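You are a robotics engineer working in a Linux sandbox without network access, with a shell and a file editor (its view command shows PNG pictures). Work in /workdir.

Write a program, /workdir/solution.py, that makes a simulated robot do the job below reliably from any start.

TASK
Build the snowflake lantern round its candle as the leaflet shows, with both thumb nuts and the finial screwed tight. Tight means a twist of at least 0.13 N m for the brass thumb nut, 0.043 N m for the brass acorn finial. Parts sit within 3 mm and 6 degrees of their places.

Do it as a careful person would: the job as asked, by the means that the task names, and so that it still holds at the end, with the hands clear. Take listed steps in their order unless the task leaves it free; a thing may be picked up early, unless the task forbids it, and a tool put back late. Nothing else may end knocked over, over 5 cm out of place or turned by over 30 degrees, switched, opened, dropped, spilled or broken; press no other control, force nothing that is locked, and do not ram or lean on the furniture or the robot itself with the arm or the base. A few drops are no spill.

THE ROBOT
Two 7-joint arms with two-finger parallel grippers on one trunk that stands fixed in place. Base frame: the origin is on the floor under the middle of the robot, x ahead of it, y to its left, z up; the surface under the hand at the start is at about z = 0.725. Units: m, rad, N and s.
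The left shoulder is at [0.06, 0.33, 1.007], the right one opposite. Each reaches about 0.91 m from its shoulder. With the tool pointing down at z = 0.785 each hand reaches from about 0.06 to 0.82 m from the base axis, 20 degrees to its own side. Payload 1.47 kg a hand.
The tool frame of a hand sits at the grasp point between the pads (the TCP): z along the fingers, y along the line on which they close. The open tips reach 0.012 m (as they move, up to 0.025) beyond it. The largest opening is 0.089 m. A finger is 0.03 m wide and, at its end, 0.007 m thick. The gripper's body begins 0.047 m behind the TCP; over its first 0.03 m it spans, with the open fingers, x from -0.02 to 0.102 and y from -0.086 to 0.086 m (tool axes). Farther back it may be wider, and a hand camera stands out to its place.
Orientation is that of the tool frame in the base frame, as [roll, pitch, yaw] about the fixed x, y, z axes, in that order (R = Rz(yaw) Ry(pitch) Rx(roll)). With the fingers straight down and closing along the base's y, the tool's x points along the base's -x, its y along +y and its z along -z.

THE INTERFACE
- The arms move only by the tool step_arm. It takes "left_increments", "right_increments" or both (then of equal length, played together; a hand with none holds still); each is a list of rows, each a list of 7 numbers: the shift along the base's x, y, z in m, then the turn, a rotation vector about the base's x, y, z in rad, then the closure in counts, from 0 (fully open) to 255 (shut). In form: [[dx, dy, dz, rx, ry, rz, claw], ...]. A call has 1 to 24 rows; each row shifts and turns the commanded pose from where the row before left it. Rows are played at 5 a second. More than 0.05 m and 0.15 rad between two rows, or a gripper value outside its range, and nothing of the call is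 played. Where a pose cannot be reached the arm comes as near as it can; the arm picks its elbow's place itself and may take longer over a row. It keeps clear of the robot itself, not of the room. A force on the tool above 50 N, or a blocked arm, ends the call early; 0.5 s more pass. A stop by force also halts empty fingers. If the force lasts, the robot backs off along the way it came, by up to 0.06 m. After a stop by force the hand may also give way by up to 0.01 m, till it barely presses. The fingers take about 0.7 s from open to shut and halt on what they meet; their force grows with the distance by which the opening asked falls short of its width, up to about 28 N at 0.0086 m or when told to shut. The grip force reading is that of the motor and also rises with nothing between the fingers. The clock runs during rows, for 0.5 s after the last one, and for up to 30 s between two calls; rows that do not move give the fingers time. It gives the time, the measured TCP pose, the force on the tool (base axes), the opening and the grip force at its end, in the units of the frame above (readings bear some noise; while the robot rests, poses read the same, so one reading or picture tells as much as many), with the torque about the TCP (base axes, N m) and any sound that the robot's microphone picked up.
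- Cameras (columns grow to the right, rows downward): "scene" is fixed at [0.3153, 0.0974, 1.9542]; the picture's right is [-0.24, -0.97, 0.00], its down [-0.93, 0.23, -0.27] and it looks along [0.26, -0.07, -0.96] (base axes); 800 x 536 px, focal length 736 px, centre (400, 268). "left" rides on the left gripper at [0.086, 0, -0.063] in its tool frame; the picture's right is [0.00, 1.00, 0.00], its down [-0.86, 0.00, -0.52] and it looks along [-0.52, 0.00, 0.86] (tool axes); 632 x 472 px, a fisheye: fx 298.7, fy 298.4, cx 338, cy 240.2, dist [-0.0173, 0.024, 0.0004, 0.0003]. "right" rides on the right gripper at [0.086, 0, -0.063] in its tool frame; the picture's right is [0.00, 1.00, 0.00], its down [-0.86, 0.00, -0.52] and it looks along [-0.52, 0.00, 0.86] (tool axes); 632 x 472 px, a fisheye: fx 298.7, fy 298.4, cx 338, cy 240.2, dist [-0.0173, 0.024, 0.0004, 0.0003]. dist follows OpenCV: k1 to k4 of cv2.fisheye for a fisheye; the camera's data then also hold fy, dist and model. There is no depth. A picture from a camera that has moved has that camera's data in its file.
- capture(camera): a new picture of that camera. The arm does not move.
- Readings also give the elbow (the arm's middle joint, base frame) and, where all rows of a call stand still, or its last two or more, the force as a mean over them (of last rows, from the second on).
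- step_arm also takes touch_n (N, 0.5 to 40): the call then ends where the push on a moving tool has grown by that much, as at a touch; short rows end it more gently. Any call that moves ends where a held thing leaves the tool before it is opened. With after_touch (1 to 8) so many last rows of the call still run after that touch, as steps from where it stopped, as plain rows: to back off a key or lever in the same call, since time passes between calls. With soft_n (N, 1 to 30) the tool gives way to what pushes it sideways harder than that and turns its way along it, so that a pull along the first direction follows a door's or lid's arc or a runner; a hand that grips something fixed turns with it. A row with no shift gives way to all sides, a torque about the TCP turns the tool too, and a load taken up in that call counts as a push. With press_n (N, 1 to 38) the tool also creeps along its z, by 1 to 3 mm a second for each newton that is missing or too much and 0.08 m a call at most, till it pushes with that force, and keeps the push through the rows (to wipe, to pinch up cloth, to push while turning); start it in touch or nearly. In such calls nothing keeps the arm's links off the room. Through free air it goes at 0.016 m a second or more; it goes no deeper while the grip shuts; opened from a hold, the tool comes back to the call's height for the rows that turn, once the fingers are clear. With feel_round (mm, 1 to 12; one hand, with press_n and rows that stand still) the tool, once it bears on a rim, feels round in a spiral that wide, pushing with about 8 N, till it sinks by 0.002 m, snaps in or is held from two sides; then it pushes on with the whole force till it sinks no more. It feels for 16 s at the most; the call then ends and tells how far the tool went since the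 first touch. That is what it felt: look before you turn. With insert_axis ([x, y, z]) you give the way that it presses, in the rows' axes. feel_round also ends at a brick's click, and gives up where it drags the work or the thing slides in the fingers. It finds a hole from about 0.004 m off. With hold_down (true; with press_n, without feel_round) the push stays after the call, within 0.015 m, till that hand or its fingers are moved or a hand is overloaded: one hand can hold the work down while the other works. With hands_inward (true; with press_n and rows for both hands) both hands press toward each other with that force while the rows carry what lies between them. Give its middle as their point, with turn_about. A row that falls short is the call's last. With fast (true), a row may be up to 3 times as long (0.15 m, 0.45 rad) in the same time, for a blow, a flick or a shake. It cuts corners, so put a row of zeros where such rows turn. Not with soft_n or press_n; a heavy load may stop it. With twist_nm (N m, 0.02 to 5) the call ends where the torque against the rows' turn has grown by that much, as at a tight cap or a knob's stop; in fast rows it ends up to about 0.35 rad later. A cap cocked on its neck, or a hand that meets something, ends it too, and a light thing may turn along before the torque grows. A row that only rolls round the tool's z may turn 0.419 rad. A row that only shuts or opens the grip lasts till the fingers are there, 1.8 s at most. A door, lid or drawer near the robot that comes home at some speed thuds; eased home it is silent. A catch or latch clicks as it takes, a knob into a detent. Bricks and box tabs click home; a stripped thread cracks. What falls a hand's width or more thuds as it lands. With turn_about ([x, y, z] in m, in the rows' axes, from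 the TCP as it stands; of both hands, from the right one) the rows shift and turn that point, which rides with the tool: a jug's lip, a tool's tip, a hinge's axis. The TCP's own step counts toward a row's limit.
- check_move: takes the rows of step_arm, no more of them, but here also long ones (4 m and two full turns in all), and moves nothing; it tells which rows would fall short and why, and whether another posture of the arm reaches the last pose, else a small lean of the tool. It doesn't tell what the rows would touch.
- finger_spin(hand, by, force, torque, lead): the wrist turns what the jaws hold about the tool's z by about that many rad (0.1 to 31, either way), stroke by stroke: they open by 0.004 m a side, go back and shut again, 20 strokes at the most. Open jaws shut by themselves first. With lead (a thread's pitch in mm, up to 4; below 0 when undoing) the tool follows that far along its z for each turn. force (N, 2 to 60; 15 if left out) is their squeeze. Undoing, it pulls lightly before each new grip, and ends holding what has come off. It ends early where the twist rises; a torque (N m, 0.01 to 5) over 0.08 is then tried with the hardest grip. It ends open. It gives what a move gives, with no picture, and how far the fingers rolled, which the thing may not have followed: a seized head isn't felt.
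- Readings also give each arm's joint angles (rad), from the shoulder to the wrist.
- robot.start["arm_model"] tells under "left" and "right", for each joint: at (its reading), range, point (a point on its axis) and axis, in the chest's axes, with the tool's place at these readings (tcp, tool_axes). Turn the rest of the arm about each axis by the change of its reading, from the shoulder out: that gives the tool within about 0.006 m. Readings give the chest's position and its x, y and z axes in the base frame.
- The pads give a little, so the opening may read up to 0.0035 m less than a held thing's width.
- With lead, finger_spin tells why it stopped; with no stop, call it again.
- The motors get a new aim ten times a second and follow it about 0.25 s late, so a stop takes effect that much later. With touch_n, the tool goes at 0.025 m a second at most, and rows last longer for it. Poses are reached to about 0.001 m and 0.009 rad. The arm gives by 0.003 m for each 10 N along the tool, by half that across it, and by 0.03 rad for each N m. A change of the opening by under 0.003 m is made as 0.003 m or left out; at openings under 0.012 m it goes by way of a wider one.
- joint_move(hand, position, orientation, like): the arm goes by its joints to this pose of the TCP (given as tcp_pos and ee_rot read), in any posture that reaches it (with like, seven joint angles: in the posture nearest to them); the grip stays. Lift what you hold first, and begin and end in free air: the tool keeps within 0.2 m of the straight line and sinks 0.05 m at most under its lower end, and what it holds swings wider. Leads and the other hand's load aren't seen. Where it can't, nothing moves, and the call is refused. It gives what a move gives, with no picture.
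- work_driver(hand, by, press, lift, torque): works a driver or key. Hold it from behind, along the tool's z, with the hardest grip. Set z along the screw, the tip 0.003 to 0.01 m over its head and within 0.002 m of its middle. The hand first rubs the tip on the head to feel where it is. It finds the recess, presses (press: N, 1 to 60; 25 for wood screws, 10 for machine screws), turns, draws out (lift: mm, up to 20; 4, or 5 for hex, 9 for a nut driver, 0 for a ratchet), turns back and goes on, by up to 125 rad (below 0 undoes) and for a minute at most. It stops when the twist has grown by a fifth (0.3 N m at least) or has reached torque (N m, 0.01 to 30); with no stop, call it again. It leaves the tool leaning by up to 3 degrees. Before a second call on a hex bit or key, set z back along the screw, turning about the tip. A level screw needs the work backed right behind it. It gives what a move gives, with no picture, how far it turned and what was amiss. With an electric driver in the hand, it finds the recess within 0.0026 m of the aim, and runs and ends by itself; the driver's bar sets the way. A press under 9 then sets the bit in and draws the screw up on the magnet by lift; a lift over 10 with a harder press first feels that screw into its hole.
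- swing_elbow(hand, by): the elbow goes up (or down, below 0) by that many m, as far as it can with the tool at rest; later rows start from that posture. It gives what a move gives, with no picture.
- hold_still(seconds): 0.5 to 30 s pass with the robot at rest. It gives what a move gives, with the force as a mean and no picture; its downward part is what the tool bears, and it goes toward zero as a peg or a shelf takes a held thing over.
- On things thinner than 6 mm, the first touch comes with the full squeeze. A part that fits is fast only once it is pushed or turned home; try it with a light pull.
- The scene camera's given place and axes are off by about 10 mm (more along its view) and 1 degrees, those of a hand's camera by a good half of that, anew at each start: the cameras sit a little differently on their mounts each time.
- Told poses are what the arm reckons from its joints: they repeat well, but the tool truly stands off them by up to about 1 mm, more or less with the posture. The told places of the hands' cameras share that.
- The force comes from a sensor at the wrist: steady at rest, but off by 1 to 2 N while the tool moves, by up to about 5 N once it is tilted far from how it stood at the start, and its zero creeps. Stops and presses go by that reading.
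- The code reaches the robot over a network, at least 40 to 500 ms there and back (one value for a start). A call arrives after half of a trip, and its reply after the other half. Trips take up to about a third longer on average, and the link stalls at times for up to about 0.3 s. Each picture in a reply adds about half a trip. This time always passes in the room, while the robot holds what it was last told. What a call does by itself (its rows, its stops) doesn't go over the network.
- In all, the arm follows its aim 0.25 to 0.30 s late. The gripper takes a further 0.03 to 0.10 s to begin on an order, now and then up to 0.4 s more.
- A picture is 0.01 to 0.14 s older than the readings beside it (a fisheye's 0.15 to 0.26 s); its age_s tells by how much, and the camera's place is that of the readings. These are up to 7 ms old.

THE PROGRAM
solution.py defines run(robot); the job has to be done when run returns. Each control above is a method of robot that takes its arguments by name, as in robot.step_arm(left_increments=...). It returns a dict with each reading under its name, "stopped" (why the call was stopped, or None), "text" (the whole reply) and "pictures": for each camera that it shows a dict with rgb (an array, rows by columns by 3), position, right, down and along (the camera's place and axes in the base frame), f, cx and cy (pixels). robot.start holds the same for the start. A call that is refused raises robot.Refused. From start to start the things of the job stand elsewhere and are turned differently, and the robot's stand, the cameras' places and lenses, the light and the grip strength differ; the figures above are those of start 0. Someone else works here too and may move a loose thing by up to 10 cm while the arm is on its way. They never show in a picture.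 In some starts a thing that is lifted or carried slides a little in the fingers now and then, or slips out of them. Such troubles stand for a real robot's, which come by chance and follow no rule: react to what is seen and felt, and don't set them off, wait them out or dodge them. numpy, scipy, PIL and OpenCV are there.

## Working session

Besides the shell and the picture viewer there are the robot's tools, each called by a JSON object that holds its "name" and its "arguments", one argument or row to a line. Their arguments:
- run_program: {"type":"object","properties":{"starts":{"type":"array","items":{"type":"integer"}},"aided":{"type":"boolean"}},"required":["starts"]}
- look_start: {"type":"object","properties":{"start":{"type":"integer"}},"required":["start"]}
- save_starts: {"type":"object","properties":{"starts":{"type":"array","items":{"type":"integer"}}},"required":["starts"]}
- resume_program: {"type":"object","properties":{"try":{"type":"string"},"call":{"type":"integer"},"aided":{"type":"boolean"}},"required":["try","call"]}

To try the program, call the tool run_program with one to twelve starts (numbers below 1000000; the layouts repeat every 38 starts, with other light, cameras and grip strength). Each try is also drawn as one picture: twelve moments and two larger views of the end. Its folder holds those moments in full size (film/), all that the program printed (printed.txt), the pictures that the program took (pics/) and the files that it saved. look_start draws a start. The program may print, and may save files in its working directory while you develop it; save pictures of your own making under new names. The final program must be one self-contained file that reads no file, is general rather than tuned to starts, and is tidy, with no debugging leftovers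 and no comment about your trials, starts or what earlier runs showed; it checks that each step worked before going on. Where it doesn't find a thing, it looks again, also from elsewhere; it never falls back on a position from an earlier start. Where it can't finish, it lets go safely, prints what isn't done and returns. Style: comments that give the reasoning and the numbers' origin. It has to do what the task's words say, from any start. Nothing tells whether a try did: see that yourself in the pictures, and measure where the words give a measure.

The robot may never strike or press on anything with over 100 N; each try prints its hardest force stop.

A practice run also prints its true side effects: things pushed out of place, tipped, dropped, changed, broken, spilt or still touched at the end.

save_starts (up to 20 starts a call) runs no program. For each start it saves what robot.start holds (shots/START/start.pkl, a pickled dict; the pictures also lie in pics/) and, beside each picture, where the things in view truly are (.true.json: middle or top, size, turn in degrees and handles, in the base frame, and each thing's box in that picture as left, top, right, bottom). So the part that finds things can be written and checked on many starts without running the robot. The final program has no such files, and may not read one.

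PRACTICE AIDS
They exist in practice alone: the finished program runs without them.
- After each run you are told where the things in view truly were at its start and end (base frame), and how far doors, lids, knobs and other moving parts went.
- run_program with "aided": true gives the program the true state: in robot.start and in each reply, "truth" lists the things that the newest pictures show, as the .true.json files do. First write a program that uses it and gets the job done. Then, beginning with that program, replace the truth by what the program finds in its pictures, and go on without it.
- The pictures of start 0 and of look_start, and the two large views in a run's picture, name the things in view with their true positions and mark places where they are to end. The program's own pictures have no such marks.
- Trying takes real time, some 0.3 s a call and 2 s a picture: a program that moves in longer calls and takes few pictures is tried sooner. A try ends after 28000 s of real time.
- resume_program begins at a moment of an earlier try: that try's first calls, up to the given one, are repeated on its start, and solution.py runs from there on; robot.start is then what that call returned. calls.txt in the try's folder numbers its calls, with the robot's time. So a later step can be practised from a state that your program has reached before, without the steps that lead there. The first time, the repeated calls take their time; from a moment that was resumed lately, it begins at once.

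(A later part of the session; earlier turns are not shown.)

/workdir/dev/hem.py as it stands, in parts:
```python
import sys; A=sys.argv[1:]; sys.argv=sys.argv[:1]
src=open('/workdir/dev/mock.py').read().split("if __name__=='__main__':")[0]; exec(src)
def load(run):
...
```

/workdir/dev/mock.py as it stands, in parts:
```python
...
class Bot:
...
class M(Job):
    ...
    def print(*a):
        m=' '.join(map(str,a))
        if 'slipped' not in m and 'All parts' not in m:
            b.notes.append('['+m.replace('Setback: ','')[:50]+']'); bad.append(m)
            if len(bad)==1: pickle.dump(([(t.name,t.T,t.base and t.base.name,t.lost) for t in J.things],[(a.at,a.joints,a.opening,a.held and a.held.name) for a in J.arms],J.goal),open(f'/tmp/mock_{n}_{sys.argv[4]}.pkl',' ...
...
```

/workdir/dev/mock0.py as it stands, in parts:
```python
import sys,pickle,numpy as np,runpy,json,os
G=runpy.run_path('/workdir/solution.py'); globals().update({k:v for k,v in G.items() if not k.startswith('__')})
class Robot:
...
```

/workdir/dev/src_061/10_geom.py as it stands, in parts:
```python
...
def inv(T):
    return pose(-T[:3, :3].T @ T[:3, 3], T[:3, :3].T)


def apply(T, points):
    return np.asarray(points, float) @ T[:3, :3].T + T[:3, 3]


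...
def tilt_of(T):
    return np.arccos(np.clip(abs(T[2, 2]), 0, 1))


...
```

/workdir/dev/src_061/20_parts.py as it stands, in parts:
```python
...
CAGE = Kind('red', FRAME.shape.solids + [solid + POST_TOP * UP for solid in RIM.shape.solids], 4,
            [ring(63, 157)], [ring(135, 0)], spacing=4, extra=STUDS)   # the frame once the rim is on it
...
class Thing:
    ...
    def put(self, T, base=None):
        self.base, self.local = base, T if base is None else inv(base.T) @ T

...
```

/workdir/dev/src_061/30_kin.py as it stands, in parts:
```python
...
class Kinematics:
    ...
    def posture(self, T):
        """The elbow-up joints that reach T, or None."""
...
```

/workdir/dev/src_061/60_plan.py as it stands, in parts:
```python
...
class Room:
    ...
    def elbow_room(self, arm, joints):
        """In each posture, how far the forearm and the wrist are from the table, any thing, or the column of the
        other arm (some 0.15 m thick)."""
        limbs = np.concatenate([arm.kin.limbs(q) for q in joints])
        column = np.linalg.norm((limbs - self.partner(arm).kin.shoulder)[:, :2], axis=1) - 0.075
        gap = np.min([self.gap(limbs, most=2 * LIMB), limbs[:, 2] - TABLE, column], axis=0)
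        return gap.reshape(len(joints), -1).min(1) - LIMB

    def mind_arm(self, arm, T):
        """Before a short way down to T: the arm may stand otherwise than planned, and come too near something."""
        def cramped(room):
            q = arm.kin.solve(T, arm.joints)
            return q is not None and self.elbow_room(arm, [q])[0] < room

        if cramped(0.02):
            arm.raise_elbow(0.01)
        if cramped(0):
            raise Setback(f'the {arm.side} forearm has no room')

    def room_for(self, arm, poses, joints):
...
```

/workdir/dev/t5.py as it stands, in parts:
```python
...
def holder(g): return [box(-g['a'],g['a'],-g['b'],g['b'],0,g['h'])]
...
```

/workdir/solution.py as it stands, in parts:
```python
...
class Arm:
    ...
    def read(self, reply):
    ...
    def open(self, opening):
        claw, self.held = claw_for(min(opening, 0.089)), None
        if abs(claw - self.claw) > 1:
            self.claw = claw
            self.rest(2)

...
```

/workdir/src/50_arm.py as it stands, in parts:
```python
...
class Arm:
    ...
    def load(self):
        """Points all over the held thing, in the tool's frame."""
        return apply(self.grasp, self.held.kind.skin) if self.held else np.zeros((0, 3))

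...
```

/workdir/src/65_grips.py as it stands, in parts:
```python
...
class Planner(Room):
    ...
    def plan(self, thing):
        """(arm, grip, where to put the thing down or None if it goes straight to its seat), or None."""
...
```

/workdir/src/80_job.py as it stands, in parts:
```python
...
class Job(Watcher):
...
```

```bash
cd /workdir; cat src/40_vision.py src/45_find.py
```

```text
# ---------------------------------------------------------------- vision

# The camera on its nominal mount, in the tool frame: it looks 31.1 degrees toward the fingers.
MOUNT = pose((0.086, 0, -0.063), rotation([0, -0.5429, 0]) @ rotation(np.pi / 2 * UP))

# How strongly a white-balanced colour is of a kind, as a share of its brightness, and the share that
# counts as the full colour. The table gives 0 in all of them, in light and in shade.
COLOURS = {
    'red': (lambda r, g, b: r - 2 * g + b, 0.14),
    'green': (lambda r, g, b: g - np.maximum(r, b - 4), 0.06),
    'wood': (lambda r, g, b: np.minimum(r, g) - b, 0.09),
    'brass': (lambda r, g, b: np.minimum(r, g) - b, 0.09),
    'cream': (lambda r, g, b: g - b, 0.033),
    'other': (lambda *rgb: np.maximum(np.ptp(rgb, axis=0) - 8, 90 - np.max(rgb, 0)), 0.05),   # anything but the table
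}
HUES = dict(red=0, green=1, wood=2, brass=2, cream=2, glass=3)


def lookup(image, uv):
    """The nearest pixels; points outside the picture get those of its border."""
    u, v = (np.clip(np.round(uv[..., k]), 0, image.shape[1 - k] - 1).astype(int) for k in (0, 1))
    return image[v, u]


class View:
    """A picture of a hand's camera, with the tool's pose and opening at that moment."""

    def __init__(self, picture, arm):
        self.lens, self.arm = {k: picture[k] for k in ('f', 'fy', 'cx', 'cy', 'dist')}, arm
        self.tool, self.opening = arm.at.copy(), round(arm.opening, 4)
        self.raw = np.asarray(picture['rgb'], np.uint8)
        self.maps = {}

    @property
    def camera(self):
        return self.tool @ self.arm.mount

    @property
    def rgb(self):
        return self.raw * self.arm.balance

    def pixels(self, q):
        """Where points given in the camera's frame fall in the picture (OpenCV's fisheye model)."""
        lens, r = self.lens, np.maximum(np.hypot(q[..., 0], q[..., 1]), 1e-12)
        angle = np.arctan2(r, q[..., 2])
        scale = angle * np.polyval([*lens['dist'][::-1], 1], angle ** 2) / r
        return np.stack([lens['cx'] + lens['f'] * scale * q[..., 0], lens['cy'] + lens['fy'] * scale * q[..., 1]], -1)

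    def project(self, points):
        return self.pixels(apply(inv(self.camera), points))

    def silhouette(self, shape, T, within=np.inf):
        """The pixels of those of a shape's solids that come within a distance of the camera."""
        mask, seen = np.zeros(self.raw.shape[:2], np.uint8), inv(self.camera) @ T
        for points in shape.hulls:
            q = apply(seen, points)
            uv = self.pixels(q[q[:, 2] > 0])
            if len(uv) > 2 and np.linalg.norm(q, axis=1).min() < within:
                cv2.fillConvexPoly(mask, cv2.convexHull(np.round(16 * uv).astype(np.int32)), 1, shift=4)
        return mask

    def clear(self, things=(), target=None, fingers=True):
        """Where the picture can be trusted: within the lens's circle of 330 px, above the gripper's body at its
        foot, and off the fingers and the given things. What lies behind a target and is of another colour
        does no harm."""
        mask = np.ones(self.raw.shape[:2], np.uint8)
        cv2.circle(mask, (int(self.lens['cx']), int(self.lens['cy'])), 330, 0, -1)
        mask[[0, -1]], mask[:, [0, -1]], mask[-46:] = 1, 1, 1
        if fingers:
            mask |= self.silhouette(hand_cover(self.opening), self.tool)
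        for thing in things:
            within = np.inf
            if target and thing.kind is LEAFLET:   # it stands behind all else, and has every colour but brass
                within = 0 if target.kind.colour == 'brass' or target.askew else np.inf
            elif target and HUES[thing.kind.colour] != HUES[target.kind.colour]:
                within = np.linalg.norm(target.middle - self.camera[:3, 3])
            mask |= self.silhouette(thing.kind.shape, thing.T, within)
        return cv2.dilate(mask, np.ones((7, 7), np.uint8)) == 0

    def burnt(self, uv):
        return lookup(self.raw[..., 1], uv) >= 250

    def map(self, kind):
        """The picture as linear light, or as the strength (0 to 1) of a colour."""
        if kind not in self.maps:
            rgb = self.rgb.astype(np.float32)
            if kind == 'light':
                self.maps[kind] = (rgb / 255) ** 2.2
                return self.maps[kind]
            rgb = cv2.GaussianBlur(rgb, (0, 0), .7)
            if kind == 'black':
                value = (110 - rgb.max(2)) / 60
            else:
                share, full = COLOURS[kind]
                value = share(*rgb.transpose(2, 0, 1)) / (rgb.sum(2) + 40) / full
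                if kind == 'cream':   # wood and brass are far more yellow
                    value = np.minimum(value, 4 - value)
                if kind == 'brass':   # brass may mirror a lamp: a small patch, brighter than the table round it
                    green, pale = rgb[..., 1], (rgb.min(2) > 90).astype(np.float32)
                    table = cv2.blur(green * pale, (91, 91)) / (cv2.blur(pale, (91, 91)) + 1e-3) + 1
                    patch = cv2.morphologyEx(green, cv2.MORPH_TOPHAT, np.ones((61, 61), np.uint8))
                    value = np.maximum(value, np.minimum((green / table - 1.13) / .08, (patch - 20) / 10))
                    value = cv2.morphologyEx(value, cv2.MORPH_CLOSE, np.ones((5, 5), np.uint8))
            self.maps[kind] = np.clip(value, 0, 1).astype(np.float32)
        return self.maps[kind]

    def sample(self, kind, uv):
        grid = uv.reshape(len(uv), -1, 2).astype(np.float32)
        values = cv2.remap(self.map(kind), grid, None, cv2.INTER_LINEAR, borderMode=cv2.BORDER_REPLICATE)
        return values.reshape(uv.shape[:-1] + values.shape[2:])

    def edges(self, shape, colour, T, reach, clear):
        """Look for the outline of a shape at T within reach pixels of where it should be.
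        Gives the model's points, the pixels found, the normals there, and how many were looked for."""
        seen = inv(self.camera) @ T
        i, out = shape.outline(inv(seen)[:3, 3])
        points = shape.points[i]
        keep = lookup(clear, self.pixels(apply(seen, points)))
        i, out, points = i[keep], out[keep], points[keep]
        if not len(i):
            return points, np.zeros((0, 2)), np.zeros((0, 2)), 0
        uv = self.pixels(apply(seen, points))
        along = unit(self.pixels(apply(seen, points + 1e-4 * shape.along[i])) - uv)
        normal = along[:, ::-1] * [-1, 1]
        normal *= np.sign((normal * (self.pixels(apply(seen, points + 1e-4 * out)) - uv)).sum(1))[:, None]

        def profile(kind, middle, steps):
            return self.sample(kind, middle[:, None, None] + steps[:, None, None] * normal[:, None, None]
                               + np.arange(-1, 2)[:, None] * along[:, None, None]).mean(2)

        # First the step in colour, the nearer the better ...
        steps = np.arange(-reach - 2.5, reach + 2.6, .5)
        strength = profile(colour, uv, steps)
        drop = strength[:, :-10] - strength[:, 10:]
        best = np.argmax(np.minimum(drop, .7) + strength[:, 3:-7] - strength[:, 7:-3]
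                         - .2 * abs(steps[5:-5]) / reach, axis=1)
        found = drop[np.arange(len(i)), best] > .35
        uv = uv + steps[5:-5][best, None] * normal
        # ... then, since blur mixes light linearly, the place where half of each side's light is there.
        steps = np.arange(-2.5, 2.6, .5)
        for _ in range(2):
            light = profile('light', uv, steps)
            contrast = light[:, 0] - light[:, -1]
            share = ((light - light[:, -1:]) * contrast[:, None]).sum(2) / ((contrast ** 2).sum(1)[:, None] + 1e-9)
            share = np.clip(share, 0, 1)
            uv = uv + (.25 * (share[:, 1:] + share[:, :-1]).sum(1) - 2.5)[:, None] * normal
        return points[found], uv[found], normal[found], len(i)


def settle(residuals, x, spread, scale):
    """Robust least squares. spread is how far each unknown may be off zero, scale the size of an outlier."""
    free = np.flatnonzero(spread)
    for _ in range(4):
        r = residuals(x)
        J = np.array([(residuals(x + 1e-5 * np.eye(len(x))[k]) - r) / 1e-5 for k in free]).T
        # Neighbouring edge points err alike, so each counts as 1 px although it scatters by 0.2 px.
        w = 1 / (1 + (r / scale) ** 2) ** 1.5
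        x = x.copy()
        x[free] -= np.linalg.solve(J.T @ (w[:, None] * J) + np.diag(spread[free] ** -2.),
                                   J.T @ (w * r) + x[free] / spread[free] ** 2)
    return x


def fit(shape, colour, views, masks, T, spread, reaches=(10, 6, 3, 2), about=None):
    """Fit a shape's pose to its outline; spread says how far it may shift and turn in the frame about.
    Gives the pose and the share of the outline that was found."""
    about = T if about is None else about
    x, local = np.zeros(6), inv(about) @ T
    cameras = [inv(view.camera) @ about for view in views]
    for reach in reaches:
        found = [view.edges(shape, colour, about @ nudge(x) @ local, reach, clear) for view, clear in zip(views, masks)]
        if sum(len(f[0]) for f in found) < 8:
            return T, 0.

        def residuals(x):
            moved = nudge(x) @ local
            return np.concatenate([((view.pixels(apply(camera @ moved, points)) - uv) * normal).sum(1)
                                   for view, camera, (points, uv, normal, _) in zip(views, cameras, found)])

        x = settle(residuals, x, np.array(spread, float), max(.6, reach / 2.5))
    return about @ nudge(x) @ local, (abs(residuals(x)) < 1.2).sum() / sum(f[3] for f in found)


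def white_balance(views):
    """The gains that make the table grey; it fills most of the pictures' middle."""
    rgb = np.concatenate([view.raw[60:300:4, 150:520:4].reshape(-1, 3) for view in views]).astype(float)
    pale = rgb[(rgb.min(1) > 70) & (rgb.max(1) < 245) & (rgb.max(1) < 1.35 * rgb.min(1))]
    return np.median(pale.mean(1, keepdims=True) / pale, axis=0) if len(pale) else np.ones(3)


def calibrate(arm, views, frame=None, others=()):
    """Find how the camera sits on its mount (some 5 mm and 5 mrad off) from the outline of the fingers.
    The lantern's frame, seen from several sides, pins the camera's tilt down; its pose is corrected too."""
    spread = np.array([6 * MM] * 3 + [.007] * 3 + [0.02, 0.02, 0, 0, 0, .1]) * np.repeat([1, frame is not None], 6)
    x = np.r_[(inv(MOUNT) @ arm.mount)[:3, 3], rotvec(inv(MOUNT) @ arm.mount), np.zeros(6)]
    for reach in (32, 20, 12, 6, 3, 2) if frame is None else (8, 5, 3, 2, 2):
        found = []
        for view in views:
            points, uv, normal, _ = view.edges(finger_tips(view.opening), 'black', view.tool, reach,
                                               view.clear(fingers=False))
            tip = points[:, 2] > finger_reach(view.opening) - 0.031   # farther back the links join the outline
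            found.append((view, False, points[tip], uv[tip], normal[tip]))
            if frame:
                found.append((view, True, *view.edges(frame.kind.shape, 'red', frame.T @ nudge(x[6:]), reach,
                                                      view.clear(others, frame))[:3]))

        def residuals(x):
            seen = inv(MOUNT @ nudge(x[:6]))
            return np.concatenate([
                ((view.pixels(apply(seen @ inv(view.tool) @ frame.T @ nudge(x[6:]) if on_table else seen, points))
                  - uv) * normal).sum(1) for view, on_table, points, uv, normal in found])

        x = settle(residuals, x, spread, max(.5, reach / 2.5))
        arm.mount = MOUNT @ nudge(x[:6])
    if frame:
        frame.put(frame.T @ nudge(x[6:]))
# ---------------------------------------------------------------- finding things

ON_TABLE = [0.03, 0.03, 0, 0, 0, .4]   # how far a fit may shift and turn a thing that stands on the table


def lying(kind):
    """A round thing on its side, with its middle over the origin and its top toward +x.
    The finial rests on its foot and its wider acorn, which lifts its axis by 4.7 degrees."""
    R = rotation([0, np.pi / 2 - np.radians(4.7) * (kind is FINIAL), 0])
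    low = (kind.shape.points @ R.T)[:, 2].min()
    return pose((-kind.height / 2, 0, -low), R)


def spot_of(kind, T):
    """The point of the table under a thing's middle."""
    return apply(T, kind.height / 2 * UP) * [1, 1, 0] + TABLE * UP


def turned_over(kind, T):
    return T @ pose(kind.height * UP, np.diag([1, -1, -1]))


def around(p, reach=0.15):
    """An area round a point; someone may move a thing by 0.1 m."""
    return p[0] - reach, p[0] + reach, p[1] - reach, p[1] + reach


def sweep(kind, views, masks, area, yaw=0., step=None):
    """Spots of an area (x0, x1, y0, y1) where the pictures agree that the thing's colour fills its core and is
    missing from its halo, the best first. What is printed on the leaflet lies at another spot in each picture."""
    step = step or np.clip(kind.radius / 6, 3 * MM, 6 * MM)
    spots = np.stack(np.meshgrid(np.arange(*area[:2], step), np.arange(*area[2:], step), [TABLE]), -1)[:, :, 0]
    points = apply(upright(0, 0, 0, yaw), np.r_[kind.core, kind.halo])
    core = np.arange(len(points)) < len(kind.core)
    total, weight = 0, .3   # a spot that hardly any picture shows scores low
    for view, clear in zip(views, masks):
        uv = view.project((spots[:, :, None] + points).astype(np.float32))
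        seen = lookup(clear, uv)
        if kind in (CANDLE, NUT):   # where its top is burnt out it has no colour
            seen[..., core] &= ~view.burnt(uv[:, :, core])
        colour = lookup(view.map(kind.colour), uv)
        colour[..., ~core] = np.maximum(colour[..., ~core], .7 * lookup(view.map('other'), uv[:, :, ~core]))
        colour *= seen
        inner, outer = (colour[..., k].sum(2) / np.maximum(1, seen[..., k].sum(2)) for k in (core, ~core))
        share = seen[..., core].mean(2) ** 2 * (seen[..., ~core].mean(2) > .3)
        share = share * np.minimum(1, 0.45 / np.linalg.norm(spots - view.camera[:3, 3], axis=2)) ** 3
        total, weight = total + share * (inner - outer), weight + share
    score = ndimage.gaussian_filter(total / weight, .7)
    peak = (score == ndimage.maximum_filter(score, 7)) & (score > .2)
    return sorted(zip(score[peak], spots[peak]), key=lambda found: -found[0])


def likeness(kind, views, masks, T):
    """How much of the silhouette has the thing's colour, less how much of a band round it has."""
    inner, outer = [[0.]], [[0.]]
    for view, clear in zip(views, masks):
        shape, colour = view.silhouette(kind.shape, T), view.map(kind.colour)
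        band = cv2.distanceTransform(1 - shape, cv2.DIST_L2, 3)
        inner.append(colour[clear & (band == 0)])
        outer.append(colour[clear & (band > 1) & (band < 2 + min(12, .2 * len(inner[-1]) ** .5))])
    return np.concatenate(inner).mean() - np.concatenate(outer).mean()


def fit_on_table(kind, views, masks, T, reaches=(10, 6, 3, 2)):
    """Fit a thing that keeps its height and its tilt."""
    free = np.array(ON_TABLE) * [1, 1, 1, 1, 1, kind.turns > 0 or tilt_of(T) > 1]
    return fit(kind.shape, kind.colour, views, masks, T, free, reaches, about=pose(spot_of(kind, T)))


def fit_freely(kind, views, masks, T, reaches=(14, 10, 6, 3, 2), spread=(0.02, .3)):
    return fit(kind.shape, kind.colour, views, masks, T, np.repeat(spread, 3), reaches,
               about=pose(apply(T, kind.height / 2 * UP)))


def judged(kind, views, masks, T, share):
    """(score, pose) of a fit. True things score 0.5 to 0.9, false ones under 0.4."""
    return (share + likeness(kind, views, masks, T)) / 2, T


def best_of(scored):
    return max(scored, key=lambda pair: pair[0], default=(0., None))


def nearest_views(views, masks, spot, count=3):
    """The pictures that show a spot best: from near by, in the clear, and not burnt out."""
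    near = np.argsort([np.linalg.norm(view.camera[:3, 3] - spot) + 9 * ~lookup(clear, view.project(spot))
                       + .3 * view.burnt(view.project(spot + ring(6, 14))).mean()
                       for view, clear in zip(views, masks)])[:count]
    return [views[k] for k in near], [masks[k] for k in near]


def hole(view, T, middle):
    """By how much the 6 mm hole at a point of a part's face is darker than what is round it (a logarithm)."""
    uv = view.project(apply(T, middle + np.r_[ring(2, 0), ring(7.5, 0)]))
    light = np.log(view.sample('light', uv)[:, 0] + .01)
    return np.median(light[8:]) - light[:8]


def identify(kind, views, masks, spot, lies):
    """The score and the best pose on the table for a kind of thing near a spot. lies: whether it is expected on its
    side, or None."""
    def fitted(T):
        score, T = judged(kind, *shown, *fit_on_table(kind, *shown, T))
        return score - .12 * (lies not in (None, tilt_of(T) > 1)), T

    def likeliest(yaws, rest):
        return sorted(yaws, key=lambda yaw: -likeness(kind, *shown, upright(*spot, yaw) @ rest))

    def bore(T):
        return np.mean([np.clip(hole(view, T, kind.height * UP * (apply(inv(T), view.camera[:3, 3])[2] > 0)), 0, 1)
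                        for view in shown[0]])

    shown = nearest_views(views, masks, spot)
    if kind.turns:
        yaws = likeliest(np.arange(0, 2 * np.pi / kind.turns, np.pi / 12), np.eye(4))
        return best_of(fitted(upright(*spot, yaw)) for yaw in yaws[:2])
    fits = [fitted(upright(*spot))]
    for _ in range(2):   # the axis is only found at the right spot, and that only by a fit
        axis = likeliest(np.arange(12) * np.pi / 12, lying(kind))[0]
        fits += [fitted(upright(*spot, axis + k * np.pi) @ lying(kind)) for k in range(2 if kind is FINIAL else 1)]
        spot = spot_of(kind, best_of(fits[1:])[1])
    # From 45 degrees above, only its bore tells a standing nut from a lying one.
    return max(fits, key=lambda found: found[0] + (.2 * bore(found[1]) if kind is NUT else 0))


def tumbled(kind, views, others, area, floor):
    """The score and the best pose for a thing that may lie any way over a floor. Poses are bred from the best of a
    random lot, till one has all its points on the thing's colour in all pictures. What is hidden counts a little."""
    random, middle = np.random.default_rng(0), kind.height / 2 * UP
    points = random.choice(kind.shape.points, 40) - middle
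    masks = [view.clear(others if floor == TABLE else ()) for view in views]   # nothing hides the lantern's top
    low, high = np.array([(area[0], area[2], floor), (area[1], area[3], floor + 0.1)])
    p, R = random.uniform(low, high, (20000, 3)), Rotation.random(20000, random).as_matrix()
    for spread in np.geomspace(1, .08, 12):
        placed = (p[:, None] + points @ R.transpose(0, 2, 1)).astype(np.float32)
        score = -20 * np.maximum(0, floor - placed[..., 2].min(1))
        for view, clear in zip(views, masks):
            colour = cv2.GaussianBlur(np.where(clear, view.map(kind.colour), .15), (0, 0), 8 * spread)
            score += lookup(colour, view.project(placed)).mean(1) / len(views)
        order = np.argsort(-score)
        T = pose(p[order[0]], R[order[0]]) @ pose(-middle)
        parents = np.repeat(order[:150], 20)
        p = p[parents] + random.normal(0, 0.015 * spread, (len(parents), 3))
        R = Rotation.from_rotvec(random.normal(0, .4 * spread, (len(parents), 3))).as_matrix() @ R[parents]
    if kind is RIM and T[2, 2] < 0:   # its two faces are alike
        T = turned_over(kind, T)
    shown = nearest_views(views, [view.clear(others, Thing('', kind, T)) for view in views], apply(T, middle), 4)
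    return judged(kind, *shown, *fit_freely(kind, *shown, T))


def find_leaflet(views, masks, area):
    """It faces the robot. Gives its score and its pose."""
    def best(area, degrees, step):
        return best_of((score + .2, upright(*spot, yaw)) for yaw in np.radians(degrees)
                       for score, spot in sweep(LEAFLET, views, masks, area, yaw, step)[:1])

    score, T = best(area, np.arange(-12, 13, 4), 6 * MM)
    if T is None:
        return score, T
    return best(around(T[:3, 3], 0.02), np.degrees(yaw_of(T)) + np.arange(-3, 4), 2 * MM)


def find(thing, views, others, area):
    """The pose of a thing in an area, or None."""
    kind, masks = thing.kind, [view.clear(others) for view in views]
    if kind is LEAFLET:
        score, T = find_leaflet(views, masks, area)
        return T if score > .45 else None
    # Through its panes the frame's colour is too pale for the sweep, but it is likely to be where it was.
    spots = [thing.T[:3, 3]] * (kind in (FRAME, CAGE) and bool(thing.T[:3, 3].any()))
    spots += [spot for _, spot in sweep(kind, views, masks, area)[:3 if kind.turns else 4]]
    # Things may lie right in front of the leaflet or lean on it; brass is not mistaken for its print.
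    others = [other for other in others if other.kind is not LEAFLET]
    rival, found = {NUT: FINIAL, FINIAL: NUT}.get(kind), []
    if rival:
        masks = [view.clear(others) for view in views]
    for spot in spots:
        score, T = identify(kind, views, masks, spot, None if thing.fell else thing.lies)
        if not rival or identify(rival, views, masks, spot, rival is FINIAL)[0] < score + .05:
            found.append((score, T))
    if thing.fell and kind in (RIM, ROOF):
        tops = [(around(other.middle, 0.08), TABLE + POST_TOP) for other in others if other.kind in (FRAME, CAGE)]
        for place in [(area, TABLE), *tops]:
            score, T = tumbled(kind, views, others, *place)
            if Thing('', kind, T).askew:
                found.append((score - .04, T))
    score, T = best_of(found)
    return T if score > .45 else None


def turn_to_marks(kind, views, masks, T):
    """The frame's studs and the rim's holes lie on the diagonal from (-x, -y) to (x, y): turn T so."""
    marks = []
    for corner in np.array([(1, 1, 0), (-1, 1, 0), (-1, -1, 0), (1, -1, 0)]) * POST_AT:
        seen = [0.]
        for view, clear in zip(views, masks):
            if kind is RIM:   # a hole may be darker or, where the table shows through it, lighter
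                uv = view.project(apply(T, corner + ring(7.5, 12)))
                mark = abs(hole(view, T, corner + 12 * MM * UP)).mean()
            else:
                uv = view.project(apply(T, corner + np.r_[ring(1, 156, 4), ring(1, 164, 4)]))
                mark = view.sample('brass', uv).mean()
            seen += [mark] if lookup(clear, uv).all() else []
        marks.append(np.sum(seen) / max(1, len(seen) - .5))
    return T if marks[0] + marks[2] >= marks[1] + marks[3] else T @ upright(0, 0, 0, np.pi / 2)


def nearest_turn(kind, T, old):
    """Of the poses that look like T, the one that is turned least from the old one."""
    if kind is NUT and T[:3, 2] @ old[:3, 2] < -.5:
        return turned_over(kind, T)
    return max((T @ upright(0, 0, 0, 2 * np.pi * k / kind.turns) for k in range(kind.turns)),
               key=lambda P: np.trace(P[:3, :3] @ old[:3, :3].T), default=T)
```

```bash
cd /workdir; cat src/70_watch.py
```

```text
# ---------------------------------------------------------------- seeing what is where

TABLE_TOP = (0.2, 1.05, -0.65, 0.65)   # the area that is searched
PARTS = (('frame', FRAME), ('leaflet', LEAFLET), ('rim', RIM), ('holder', HOLDER), ('roof', ROOF),
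         ('candle', CANDLE), ('finial', FINIAL), ('nut', NUT), ('other nut', NUT))


class Watcher(Planner):
    def __init__(self, robot):
        super().__init__(robot)
        self.things = [Thing(name, kind, lying(kind) if kind is FINIAL else np.eye(4)) for name, kind in PARTS]
        self.frame, self.holder = (next(t for t in self.things if t.kind is kind) for kind in (FRAME, HOLDER))
        self.things += [Thing('pane', PANE, pose((0, y, SLOT_FLOOR)), self.holder) for y in SLOTS]
        self.viewpoints = cycle([(0, 0, 0), (-.1, .12, .7), (.05, -.08, -.5)])

    def hiders(self, thing):
        """The things that may hide a thing. Its own panes don't: they are clear."""
        return [other for other in self.others(thing) if not (other.base is thing and other.kind in (PANE, RIM))]

    def loose(self):
        """What stands or lies on the table by itself."""
        return [thing for thing in self.things
                if not thing.base and thing.kind is not PANE and all(thing is not arm.held for arm in self.arms)]

    def visit(self, arm, stations):
        """Pictures from those of the (pose, opening) stations that the arm can get to."""
        self.use(arm)
        views = []
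        for T, opening in stations:
            with suppress(Setback):
                arm.open(opening)
                self.travel(arm, self.raised(arm, T, T[2, 3]))
                views.append(arm.look())
        return views

    def overview(self):
        """Three pictures by each empty hand from over the leaflet's height. They overlap, so that whatever one hides
        another shows; from time to time the viewpoints differ."""
        views, (x, y, turn) = [], next(self.viewpoints)
        for arm in sorted(self.arms, key=lambda arm: abs(arm.at[1, 3])):   # the one that is in the way begins
            side = np.sign(arm.kin.shoulder[1])
            own = [] if arm.held else self.visit(arm, [
                (tool((px + x, side * (py + y), 1.08), side * (yaw + turn)), opening)
                for px, py, yaw, opening in ((.5, .42, -1.57, .089), (.54, .1, -1.57, .06), (.54, .02, 1.57, .089))])
            if own and arm.mount is MOUNT:
                arm.balance = white_balance(own)
                calibrate(arm, own)
            views += own
        return views

    def enter(self, thing, views, area):
        """Find a thing in some pictures and note its pose. True if it was found."""
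        others = self.hiders(thing)
        T = find(thing, views, others, area)
        if T is None:
            return False
        thing.put(nearest_turn(thing.kind, T, thing.T))
        thing.lost, masks = False, [view.clear(others, thing) for view in views]
        if thing.kind is RIM or thing.kind is FRAME and not self.built(PANE):
            thing.put(turn_to_marks(thing.kind, views, masks, thing.T))
        return True

    def inspect(self, thing):
        """Find a thing anew in pictures from close by and from three sides. True if it was found."""
        arm = min(self.arms, key=lambda arm: np.linalg.norm(arm.kin.shoulder - thing.middle))
        p = thing.middle + 0.06 * unit(arm.kin.shoulder - thing.middle) + 0.17 * UP
        views = self.visit(arm, [(self.facing(arm, p, turn), 0.089) for turn in (1.2, 3.1, 5.1)])
        return bool(views) and self.enter(thing, views, around(thing.middle)) and self.track(views, thing)

    def survey(self):
        """Find all loose things afresh, the big ones first so that they are not taken for small ones."""
        views, wanted = [], self.loose()
        nuts = [(thing, thing.T) for thing in wanted if thing.kind is NUT]
        for _ in range(3):
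            views += self.overview()
            for thing in wanted:   # so that none of the brass parts hides another from a place that it has left
                thing.lost |= thing.kind.colour == 'brass'
            wanted = [thing for thing in wanted
                      if not self.enter(thing, views, TABLE_TOP if thing.lost else around(thing.middle))
                      and (thing.lost or thing.kind is not LEAFLET)]   # a fallen part may hide the leaflet's print
            for thing in wanted:
                thing.lost = True
            if not wanted:
                break
        # The nuts look alike. The one that has stayed at its place keeps what is known of which end is its top.
        if len(nuts) == 2 and not any(nut.lost for nut, _ in nuts):
            found = min(permutations(nut.T for nut, _ in nuts),
                        key=lambda poses: min(np.linalg.norm((T - old)[:2, 3]) for T, (_, old) in zip(poses, nuts)))
            for T, (nut, old) in zip(found, nuts):
                nut.put(nearest_turn(NUT, T, old))

    def learn_cameras(self):
        """Each hand looks at the frame from four sides, with its fingers at four openings."""
        for arm in sorted(self.arms, key=lambda arm: abs(arm.at[1, 3])):
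            over = self.frame.T[:3, 3] * [1, 1, 0] + 0.99 * UP
            poses = [self.facing(arm, over, turn) for turn in (.6, 2.2, 3.9, 5.5)]
            views = self.visit(arm, [(shifted(T, -0.03 * T[:3, 0]), opening)
                                     for T, opening in zip(poses, (.02, .089, .05, .089))])
            seen = [(view, self.frame.middle) for view in views if self.track([view], self.frame)]
            views = [view for view, middle in seen if np.linalg.norm(middle - self.frame.middle) < 8 * MM]
            if views:
                calibrate(arm, views, self.frame, self.hiders(self.frame))

    def track(self, views, thing):
        """Bring the pose of a loose thing up to date from some pictures. True if they show it."""
        kind, masks = thing.kind, [view.clear(self.hiders(thing), thing) for view in views]
        if thing is self.frame:   # behind the frosted panes its red is washed out
            for (view, clear), pane in product(zip(views, masks), self.built(PANE)):
                clear &= view.silhouette(PANE.shape, pane.T) == 0
        if thing.askew:
            score, T = judged(kind, views, masks, *fit_freely(kind, views, masks, thing.T, spread=(4 * MM, .04)))
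        elif kind.turns:
            score, T = judged(kind, views, masks, *fit_on_table(kind, views, masks, thing.T, (14, 8, 4, 2, 2)))
        else:
            score, T = identify(kind, views, masks, spot_of(kind, thing.T), None if thing.fell else thing.lies)
        if score < (.6 if thing is self.frame else .5):
            return self.enter(thing, views, around(thing.middle))
        thing.put(turn_to_marks(kind, views, masks, T) if kind is RIM else nearest_turn(kind, T, thing.T))
        return True

    def notice(self, view, *but):
        """Look for the things that are in plain view no longer where they were, so as not to run into them."""
        for thing in self.loose():
            if thing not in but and thing.kind is not LEAFLET and not thing.lost:
                clear = view.clear(self.hiders(thing), thing)
                shape = view.silhouette(thing.kind.shape, thing.T) > 0
                if (np.count_nonzero(clear & shape) > max(60, .7 * np.count_nonzero(shape))
                        and lookup(clear, view.project(thing.middle))
                        and likeness(thing.kind, [view], [clear], thing.T) < .15):
                    self.enter(thing, [view], around(thing.middle))

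    def see(self, arm, thing, view=None):
        """Look at a thing on the table. Gives how far it is from where it was thought to be."""
        view, before, lay = view or arm.look(), apply(thing.T, thing.kind.skin), thing.lies
        if not self.track([view], thing):
            thing.lost = True
            raise Setback(f'the {thing.name} is not where it was')
        self.notice(view, thing)
        return np.linalg.norm(apply(thing.T, thing.kind.skin) - before, axis=1).max() + (thing.lies != lay)

    def see_in_hand(self, arm, view):
        """The pads keep a thing centred and square, but it may swing between them and slide down."""
        thing = arm.held
        if thing.kind is PANE:   # edge on, it is all but invisible
            return
        masks, fits = [view.clear(self.hiders(thing), thing)], []
        for slide in (0, 6 * MM, 12 * MM):
            T = shifted(thing.T, -slide * UP)
            about = arm.at @ pose(apply(inv(arm.at) @ T, thing.kind.held_at * UP) * [1, 0, 1])
            T, share = fit(thing.kind.shape, thing.kind.colour, [view], masks, T,
                           [2 * MM, .5 * MM, 6 * MM, .01, .03, .01], (16, 10, 5, 3, 2), about)
            fits.append((share - 2 * slide, T))
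        share, T = max(fits, key=lambda found: found[0])
        if not thing.kind.turns and np.linalg.norm(rotvec(inv(thing.T) @ T)) < .055:
            # One picture gives a round thing's swing to 3 degrees and its distance to 2 mm, which is worse than the
            # grip does. Only a plain slide is taken from it, by how far the thing has moved across the view; and only
            # the candle's, since a brass part can't slide farther than that reading scatters (4 mm).
            ray = unit(thing.middle - view.camera[:3, 3])
            across = UP - ray[2] * ray
            rise = (apply(T, thing.kind.height / 2 * UP) - thing.middle) @ across / max(across @ across, .25)
            T = shifted(thing.T, rise * UP * (thing.kind is CANDLE and abs(rise) > 1.5 * MM))
        if share > .4:
            arm.hold(thing, T)

    def see_lantern(self, arm):
        """Look at the held part and the lantern. Gives how far that is from where it was thought to be."""
        view = arm.look()
        self.see_in_hand(arm, view)
        moved = self.see(arm, self.frame, view)
        for roof in self.built(ROOF):   # it has 1.2 mm of play each way, and takes its stud along
            T, share = fit(ROOF.shape, 'green', [view], [view.clear(self.hiders(roof), roof)], roof.T,
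                           [2 * MM, 2 * MM, 0, 0, 0, .03], (8, 4, 2, 2))
            if share < .4:   # in its seat nine tenths of its outline are found
                roof.drop()
                raise Setback('the roof is not in its seat')
            roof.put(T, self.frame)
        return moved
```

```bash
cd /workdir; for i in $(seq 56); do pgrep -f dev/mock.py >/dev/null || break; sleep 10; done; cat /tmp/mc12.txt | cut -c1-250; cat > dev/tidy.py <<'E'
import ast,re,sys
src=open('/workdir/solution.py').read(); tree=ast.parse(src)
print('lines',src.count('\n'),'long',[i+1 for i,l in enumerate(src.split('\n')) if len(l)>120])
words=re.findall(r'[A-Za-z_]\w*',re.sub(r'#.*','',re.sub(r'"""[\s\S]*?"""','',src)))
from collections import Counter; C=Counter(words)
names=set()
for n in ast.walk(tree):
    if isinstance(n,(ast.FunctionDef,ast.ClassDef)): names.add(n.name)
    elif isinstance(n,ast.Name) and isinstance(n.ctx,ast.Store): names.add(n.id)
    elif isinstance(n,ast.Attribute) and isinstance(n.ctx,ast.Store): names.add(n.attr)
    elif isinstance(n,ast.alias): names.add(n.asname or n.name)
    elif isinstance(n,ast.arg): names.add(n.arg)
print('once',[n for n in names if C[n]<2])
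for f in ast.walk(tree):
    if isinstance(f,ast.FunctionDef):
        st={n.id for n in ast.walk(f) if isinstance(n,ast.Name) and isinstance(n.ctx,ast.Store)}|{a.arg for a in f.args.args}
        ld={n.id for n in ast.walk(f) if isinstance(n,ast.Name) and isinstance(n.ctx,ast.Load)}
        u=st-ld-{'_','self'}
        if u: print('unused in',f.name,u)
print('suspicious',re.findall(r'.*\b(?:truth|pickle|open\([\'"]|DEV|trial|start \d|earlier run).*',src))
E
python dev/tidy.py
```

```text
12 FAIL 122s er nut to its place] [no way to bring the other nut to its place] x [Not built in: other nut, roof, finial]
17 FAIL 9s oof rooL rooL finL finL17 [the left forearm has no room] x [Not built in: finial]
38 runs
lines 2147 long []
once []
unused in track {'clear'}
suspicious []
```

```bash
cd /workdir; cat dev/mock.py; grep -h FAIL /tmp/m0.txt /tmp/m1.txt | cut -c1-900
```

```text
# kinematic Monte Carlo of the job's logic: mock.py first last step seed
import pickle,json,sys,time,glob,traceback
for f in sorted(glob.glob('/workdir/src/*.py')): exec(compile(open(f).read(),f,'exec'))
exec('KINDS='+open('/workdir/dev/t11.py').read().split('KINDS=')[1].split("if __name__")[0])
np.set_printoptions(precision=3,suppress=True,linewidth=160)
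class Bot:
    class Refused(Exception): pass
    def __init__(s,n):
        s.start=pickle.load(open(f'/workdir/shots/{n}/start.pkl','rb')); s.r=dict(s.start); s.T={}; s.q={}; s.kin={}; s.notes=[]; s.width=None
        for h in('left','right'):
            s.kin[h]=Kinematics(s.start['arm_model'][h],np.array(s.start['chest position'])); s.q[h]=np.array(s.start[h+'_joint angles']); s.T[h]=s.kin[h].forward(s.q[h])[0]
    def out(s,h,stopped=None):
        s.r.update({h+'_tcp_pos':s.T[h][:3,3],h+'_ee_rot':Rotation.from_matrix(s.T[h][:3,:3]).as_euler('xyz'),h+'_joint angles':s.q[h].copy(),'stopped':stopped}); return dict(s.r)
    def step_arm(s,**k):
        h='left' if 'left_increments' in k else 'right'
        for r in k[h+'_increments']:
            assert np.linalg.norm(r[:3])<=.05 and np.linalg.norm(r[3:6])<=.15,r
            T=pose(s.T[h][:3,3]+r[:3],rotation(r[3:6])@s.T[h][:3,:3]); q=s.kin[h].solve(T,s.q[h],20)
            if q is None or s.kin[h].slack(q)<-.1: s.notes.append('SHORT'); break
            s.T[h],s.q[h]=T,q
            s.r[h+'_opening']=max(np.interp(r[6],[0,100,150,160,180,200,230,255],[88.9,54.1,36.9,32.8,25.5,18.7,8.1,0])*MM,s.width if r[6]==255 and s.width else 0)
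        return s.out(h)
    def check_move(s,**k): return {}
    def swing_elbow(s,hand,by):
        q=s.kin[hand].posture(s.T[hand])
        if abs(s.q[hand][2])<1.2 and abs(q[4]-s.q[hand][4])<1.2: q[6]=s.q[hand][6]+wrap(q[6]-s.q[hand][6]); s.q[hand]=q if abs(q[6])<3.05 else s.q[hand]
        return s.out(hand)
    def joint_move(s,hand,like,position,orientation): s.T[hand]=pose(position,Rotation.from_euler('xyz',orientation).as_matrix()); s.q[hand]=s.kin[hand].solve(s.T[hand],like,20); s.notes.append('J'); return s.out(hand)
    def finger_spin(s,hand,**k):
        s.q[hand][6]=rng.choice([3.05,-3.05,rng.uniform(-3,3)]); s.T[hand]=s.kin[hand].forward(s.q[hand])[0]
        return {**s.out(hand,'torque asked'),'fingers rolled':38}
Arm.look=lambda s:None
def calibrate(*a): pass
def white_balance(v): return np.ones(3)
def lower(arm,depth,step=0,force=0):
    low=np.r_[apply(arm.at,arm.load),apply(arm.at,hand_skin(.02))][:,2].min()-TABLE; arm.shift(-min(depth,max(low,0))*UP); arm.stopped='touch'; return True
Arm.lower=lower
class M(Job):
    def enter(s,t,*a): t.put(s.true[t]); t.lost=False; return True
    def track(s,v,t): return s.enter(t)
    def notice(s,*a): pass
    def see_in_hand(s,*a): pass
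    def see_lantern(s,arm): return s.see(arm,s.frame)
    def place(s,t,p,r,rest,least):
        for _ in range(200):
            P=upright(*(p[:2]+r*rng.uniform(.3,1)*heading(rng.uniform(0,7))[:2]),TABLE)@rest; pts=apply(P,t.kind.skin); x=Thing('',t.kind,P)
            if s.gap(pts,[t]).min()>least and pts[:,0].min()>.27 and all(x.distance(o.middle[None])[0]>0 for o in s.others(t)): s.true[t]=P; return P
        s.true[t]=t.T
    def take(s,arm,t,g):
        s.bot.width=width_for(t,g)
        if not t.base and t.kind is not FRAME and t not in s.moved and rng.random()<.4:
            s.moved.add(t); s.place(t,t.middle,.1,shifted(t.T,-t.middle*[1,1,0]-TABLE*UP),.004); s.bot.notes.append('m-'+t.name)
        s.fresh=True; s.bot.notes.append(t.name[:3]+arm.side[0].upper()+('%d'%np.degrees(tilt_of(g)) if tilt_of(g)>.02 else '')+'e'*int(skewed(t,g)))
        return super().take(arm,t,g)
    def put_down(s,arm,put):
        t=arm.held; super().put_down(arm,put); s.true[t]=t.T
    def let_go(s,arm,out):
        t=arm.held; super().let_go(arm,out); s.true[t]=upright(*t.T[:2,3],TABLE,yaw_of(t.T))
    def travel(s,arm,goal,again=True):
        t=arm.held
        if t and s.fresh and rng.random()<{NUT:.2,RIM:.25,CANDLE:.1,ROOF:.1,FINIAL:.1}.get(t.kind,0):
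            lie=not t.kind.turns and rng.random()<.6 or t.kind is FINIAL
            s.place(t,t.middle+rng.uniform(0,.3)*(goal[:3,3]-t.middle),.08,upright(0,0,0,rng.uniform(0,7))@lying(t.kind) if lie else upright(0,0,0,rng.uniform(0,7)*(t.kind.turns>0)),.002)
            s.bot.width=0; s.bot.notes.append('DROP'+'l'*lie); arm.rest(1)
        s.fresh=False; s.goal=goal
        return super().travel(arm,goal,again)
    def set_in(s,arm,place,ledge,step): s.hover(arm,place,ledge+.005); arm.shift(-(ledge+.005)*UP)
    def set_on_stud(s,arm,seat):
        s.hover(arm,s.frame.T@seat,.015); arm.shift(-.009*UP); t=arm.held
        if t.kind is NUT and t not in s.tried and rng.random()<.5:
            s.tried.add(t); arm.shift(.018*UP); arm.hold(t,turned_over(NUT,t.T)); s.bot.notes.append('INV'); raise Setback('slipped upside down')
def make(n):
    b=Bot(n); J=M(b); J.bot=b; W=world(n); J.true={}; J.moved=set(); J.tried=set(); J.fresh=False
    for t in J.things:
        if t.kind is not PANE: w=next(w for w in W if w.kind is t.kind); W.remove(w); J.true[t]=w.T if t.kind.turns or w.lies else upright(*w.T[:3,3])
    return b,J
if __name__=='__main__':
  import builtins
  for n in range(*map(int,sys.argv[1:4])):
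    rng=np.random.default_rng(n+100*int(sys.argv[4])); b,J=make(n); t0=time.time(); bad=[]
    def print(*a):
        m=' '.join(map(str,a))
        if 'slipped' not in m and 'All parts' not in m:
            b.notes.append('['+m.replace('Setback: ','')[:50]+']'); bad.append(m)
            if len(bad)==1: pickle.dump(([(t.name,t.T,t.base and t.base.name,t.lost) for t in J.things],[(a.at,a.joints,a.opening,a.held and a.held.name) for a in J.arms],J.goal),open(f'/tmp/mock_{n}_{sys.argv[4]}.pkl','wb'))
    try: J.run()
    except Exception: b.notes.append(traceback.format_exc()[-500:]); bad.append('Not')
    ok=not any('Not' in m for m in bad)
    builtins.print(n,'ok' if ok else 'FAIL','%.0fs'%(time.time()-t0),(' '.join(b.notes)[-420:] if len(sys.argv)<7 else ' '.join(b.notes)[:600]) if bad or 'SHORT' in b.notes or len(sys.argv)>5 else '',flush=True)
12 FAIL 122s er nut to its place] [no way to bring the other nut to its place] [no way to bring the other nut to its place] [no way to bring the other nut to its place] [no way to bring the other nut to its place] [no way to bring the other nut to its place] [no way to bring the other nut to its place] [no way to bring the other nut to its place] [no way to bring the other nut to its place] [Not built in: other nut, roof, finial]
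17 FAIL 9s oof rooL rooL finL finL17 [the left forearm has no room] [the left forearm has no room] [the left forearm has no room] [the left forearm has no room] [the left forearm has no room] [the left forearm has no room] [the left forearm has no room] [the left forearm has no room] [the left forearm has no room] [the left forearm has no room] [the left forearm has no room] [the left forearm has no room] [Not built in: finial]
```

```bash
cd /workdir; cat > /tmp/t4.py <<'E'
import sys; A=sys.argv[1:]; sys.argv=sys.argv[:1]
exec(open('/workdir/dev/mock.py').read().split("if __name__=='__main__':")[0])
for n in (12,17):
    th,arms,goal=pickle.load(open(f'/tmp/mock_{n}_12.pkl','rb'))
    b=Bot(n); J=Job(b)
    for t,(nm,T,base,lost) in zip(J.things,th): t.put(T); t.lost=False
    for t,(nm,T,base,lost) in zip(J.things,th):
        if base: t.put(T,next(x for x in J.things if x.name==base))
    J.frame.kind=CAGE
    print(n,[(t.name,t.middle,t.lies) for t in J.things if not t.base]); print([(a[0][:3,3],np.degrees(tilt_of(a[0])),a[1],a[3]) for a in arms],goal[:3,3])
    if n==12:
        t=next(x for x in J.things if x.name=='other nut'); print(apply(inv(J.frame.T),t.middle),apply(inv(J.holder.T),t.middle),t.T[:3,2])
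    else:
        arm=J.arms[0]; arm.at,arm.joints=arms[0][:2]; q=arm.kin.posture(arm.at); print('posture',q,J.elbow_room(arm,[q]),J.elbow_room(arm,[arm.joints]))
        t=next(x for x in J.things if x.name=='finial'); w=J.plan(t); print(w[0].side,w[1][:3,3],np.degrees(tilt_of(w[1])),arm.kin.posture(w[1]),J.elbow_room(arm,[arm.kin.posture(w[1])]))
E
python /tmp/t4.py
```

```text
12 [('frame', array([ 0.566, -0.135,  0.804]), False), ('leaflet', array([ 0.98 , -0.135,  0.86 ]), False), ('holder', array([0.637, 0.131, 0.739]), False), ('roof', array([0.597, 0.28 , 0.756]), False), ('finial', array([0.4  , 0.136, 0.736]), np.True_), ('other nut', array([ 0.897, -0.367,  0.732]), np.False_)]
[(array([0.36, 0.55, 1.06]), np.float64(0.0), array([-0.183, -0.394, -0.369,  2.133, -0.141,  1.38 ,  1.705]), None), (array([ 0.75 , -0.36 ,  0.921]), np.float64(0.0), array([-0.126,  0.926,  0.191,  0.802, -0.154,  1.424,  2.014]), None)] [ 0.75  -0.36   0.921]
[-0.104 -0.39   0.007] [0.497 0.26  0.007] [0. 0. 1.]
17 [('frame', array([ 0.463, -0.015,  0.804]), False), ('leaflet', array([ 0.95 , -0.015,  0.86 ]), False), ('holder', array([0.564, 0.239, 0.739]), False), ('finial', array([ 0.652, -0.019,  0.763]), np.False_)]
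[(array([ 0.652, -0.001,  0.775]), np.float64(65.24647717042119), array([-0.528,  1.434,  1.124,  1.572,  0.041,  0.535, -1.718]), 'finial'), (array([ 0.36, -0.55,  1.06]), np.float64(0.0), array([-0.107, -0.406, -0.429,  2.132, -0.168,  1.385, -1.411]), None)] [ 0.652 -0.001  0.775]
posture [ 0.235  0.952  0.     1.474  1.441  1.099 -2.343] [0.062] [0.019]
left [ 0.652 -0.019  0.763] 0.0 [0.534 1.015 0.    1.089 0.    1.037 1.571] [0.055]
```

```bash
cd /workdir; python - <<'E'
p='src/60_plan.py'; s=open(p).read()
s=s.replace("""        if cramped(0):
            raise""","""        if cramped(0):
            arm.barred.append(T)
            raise""")
open(p,'w').write(s)
E
python dev/build.py; OMP_NUM_THREADS=1 python dev/mock.py 17 18 1 12 x | cut -c1-600; python dev/tidy.py; cp -r src dev/src_064; cp solution.py dev/sol_064.py
```

```text
17 ok 8s canR panL panL panL panL rimR m-other nut othL othL nutR m-roof rooL rooL finL finL17 [the left forearm has no room] [the left forearm has no room] finL
lines 2148 long []
once []
unused in track {'clear'}
suspicious []
```

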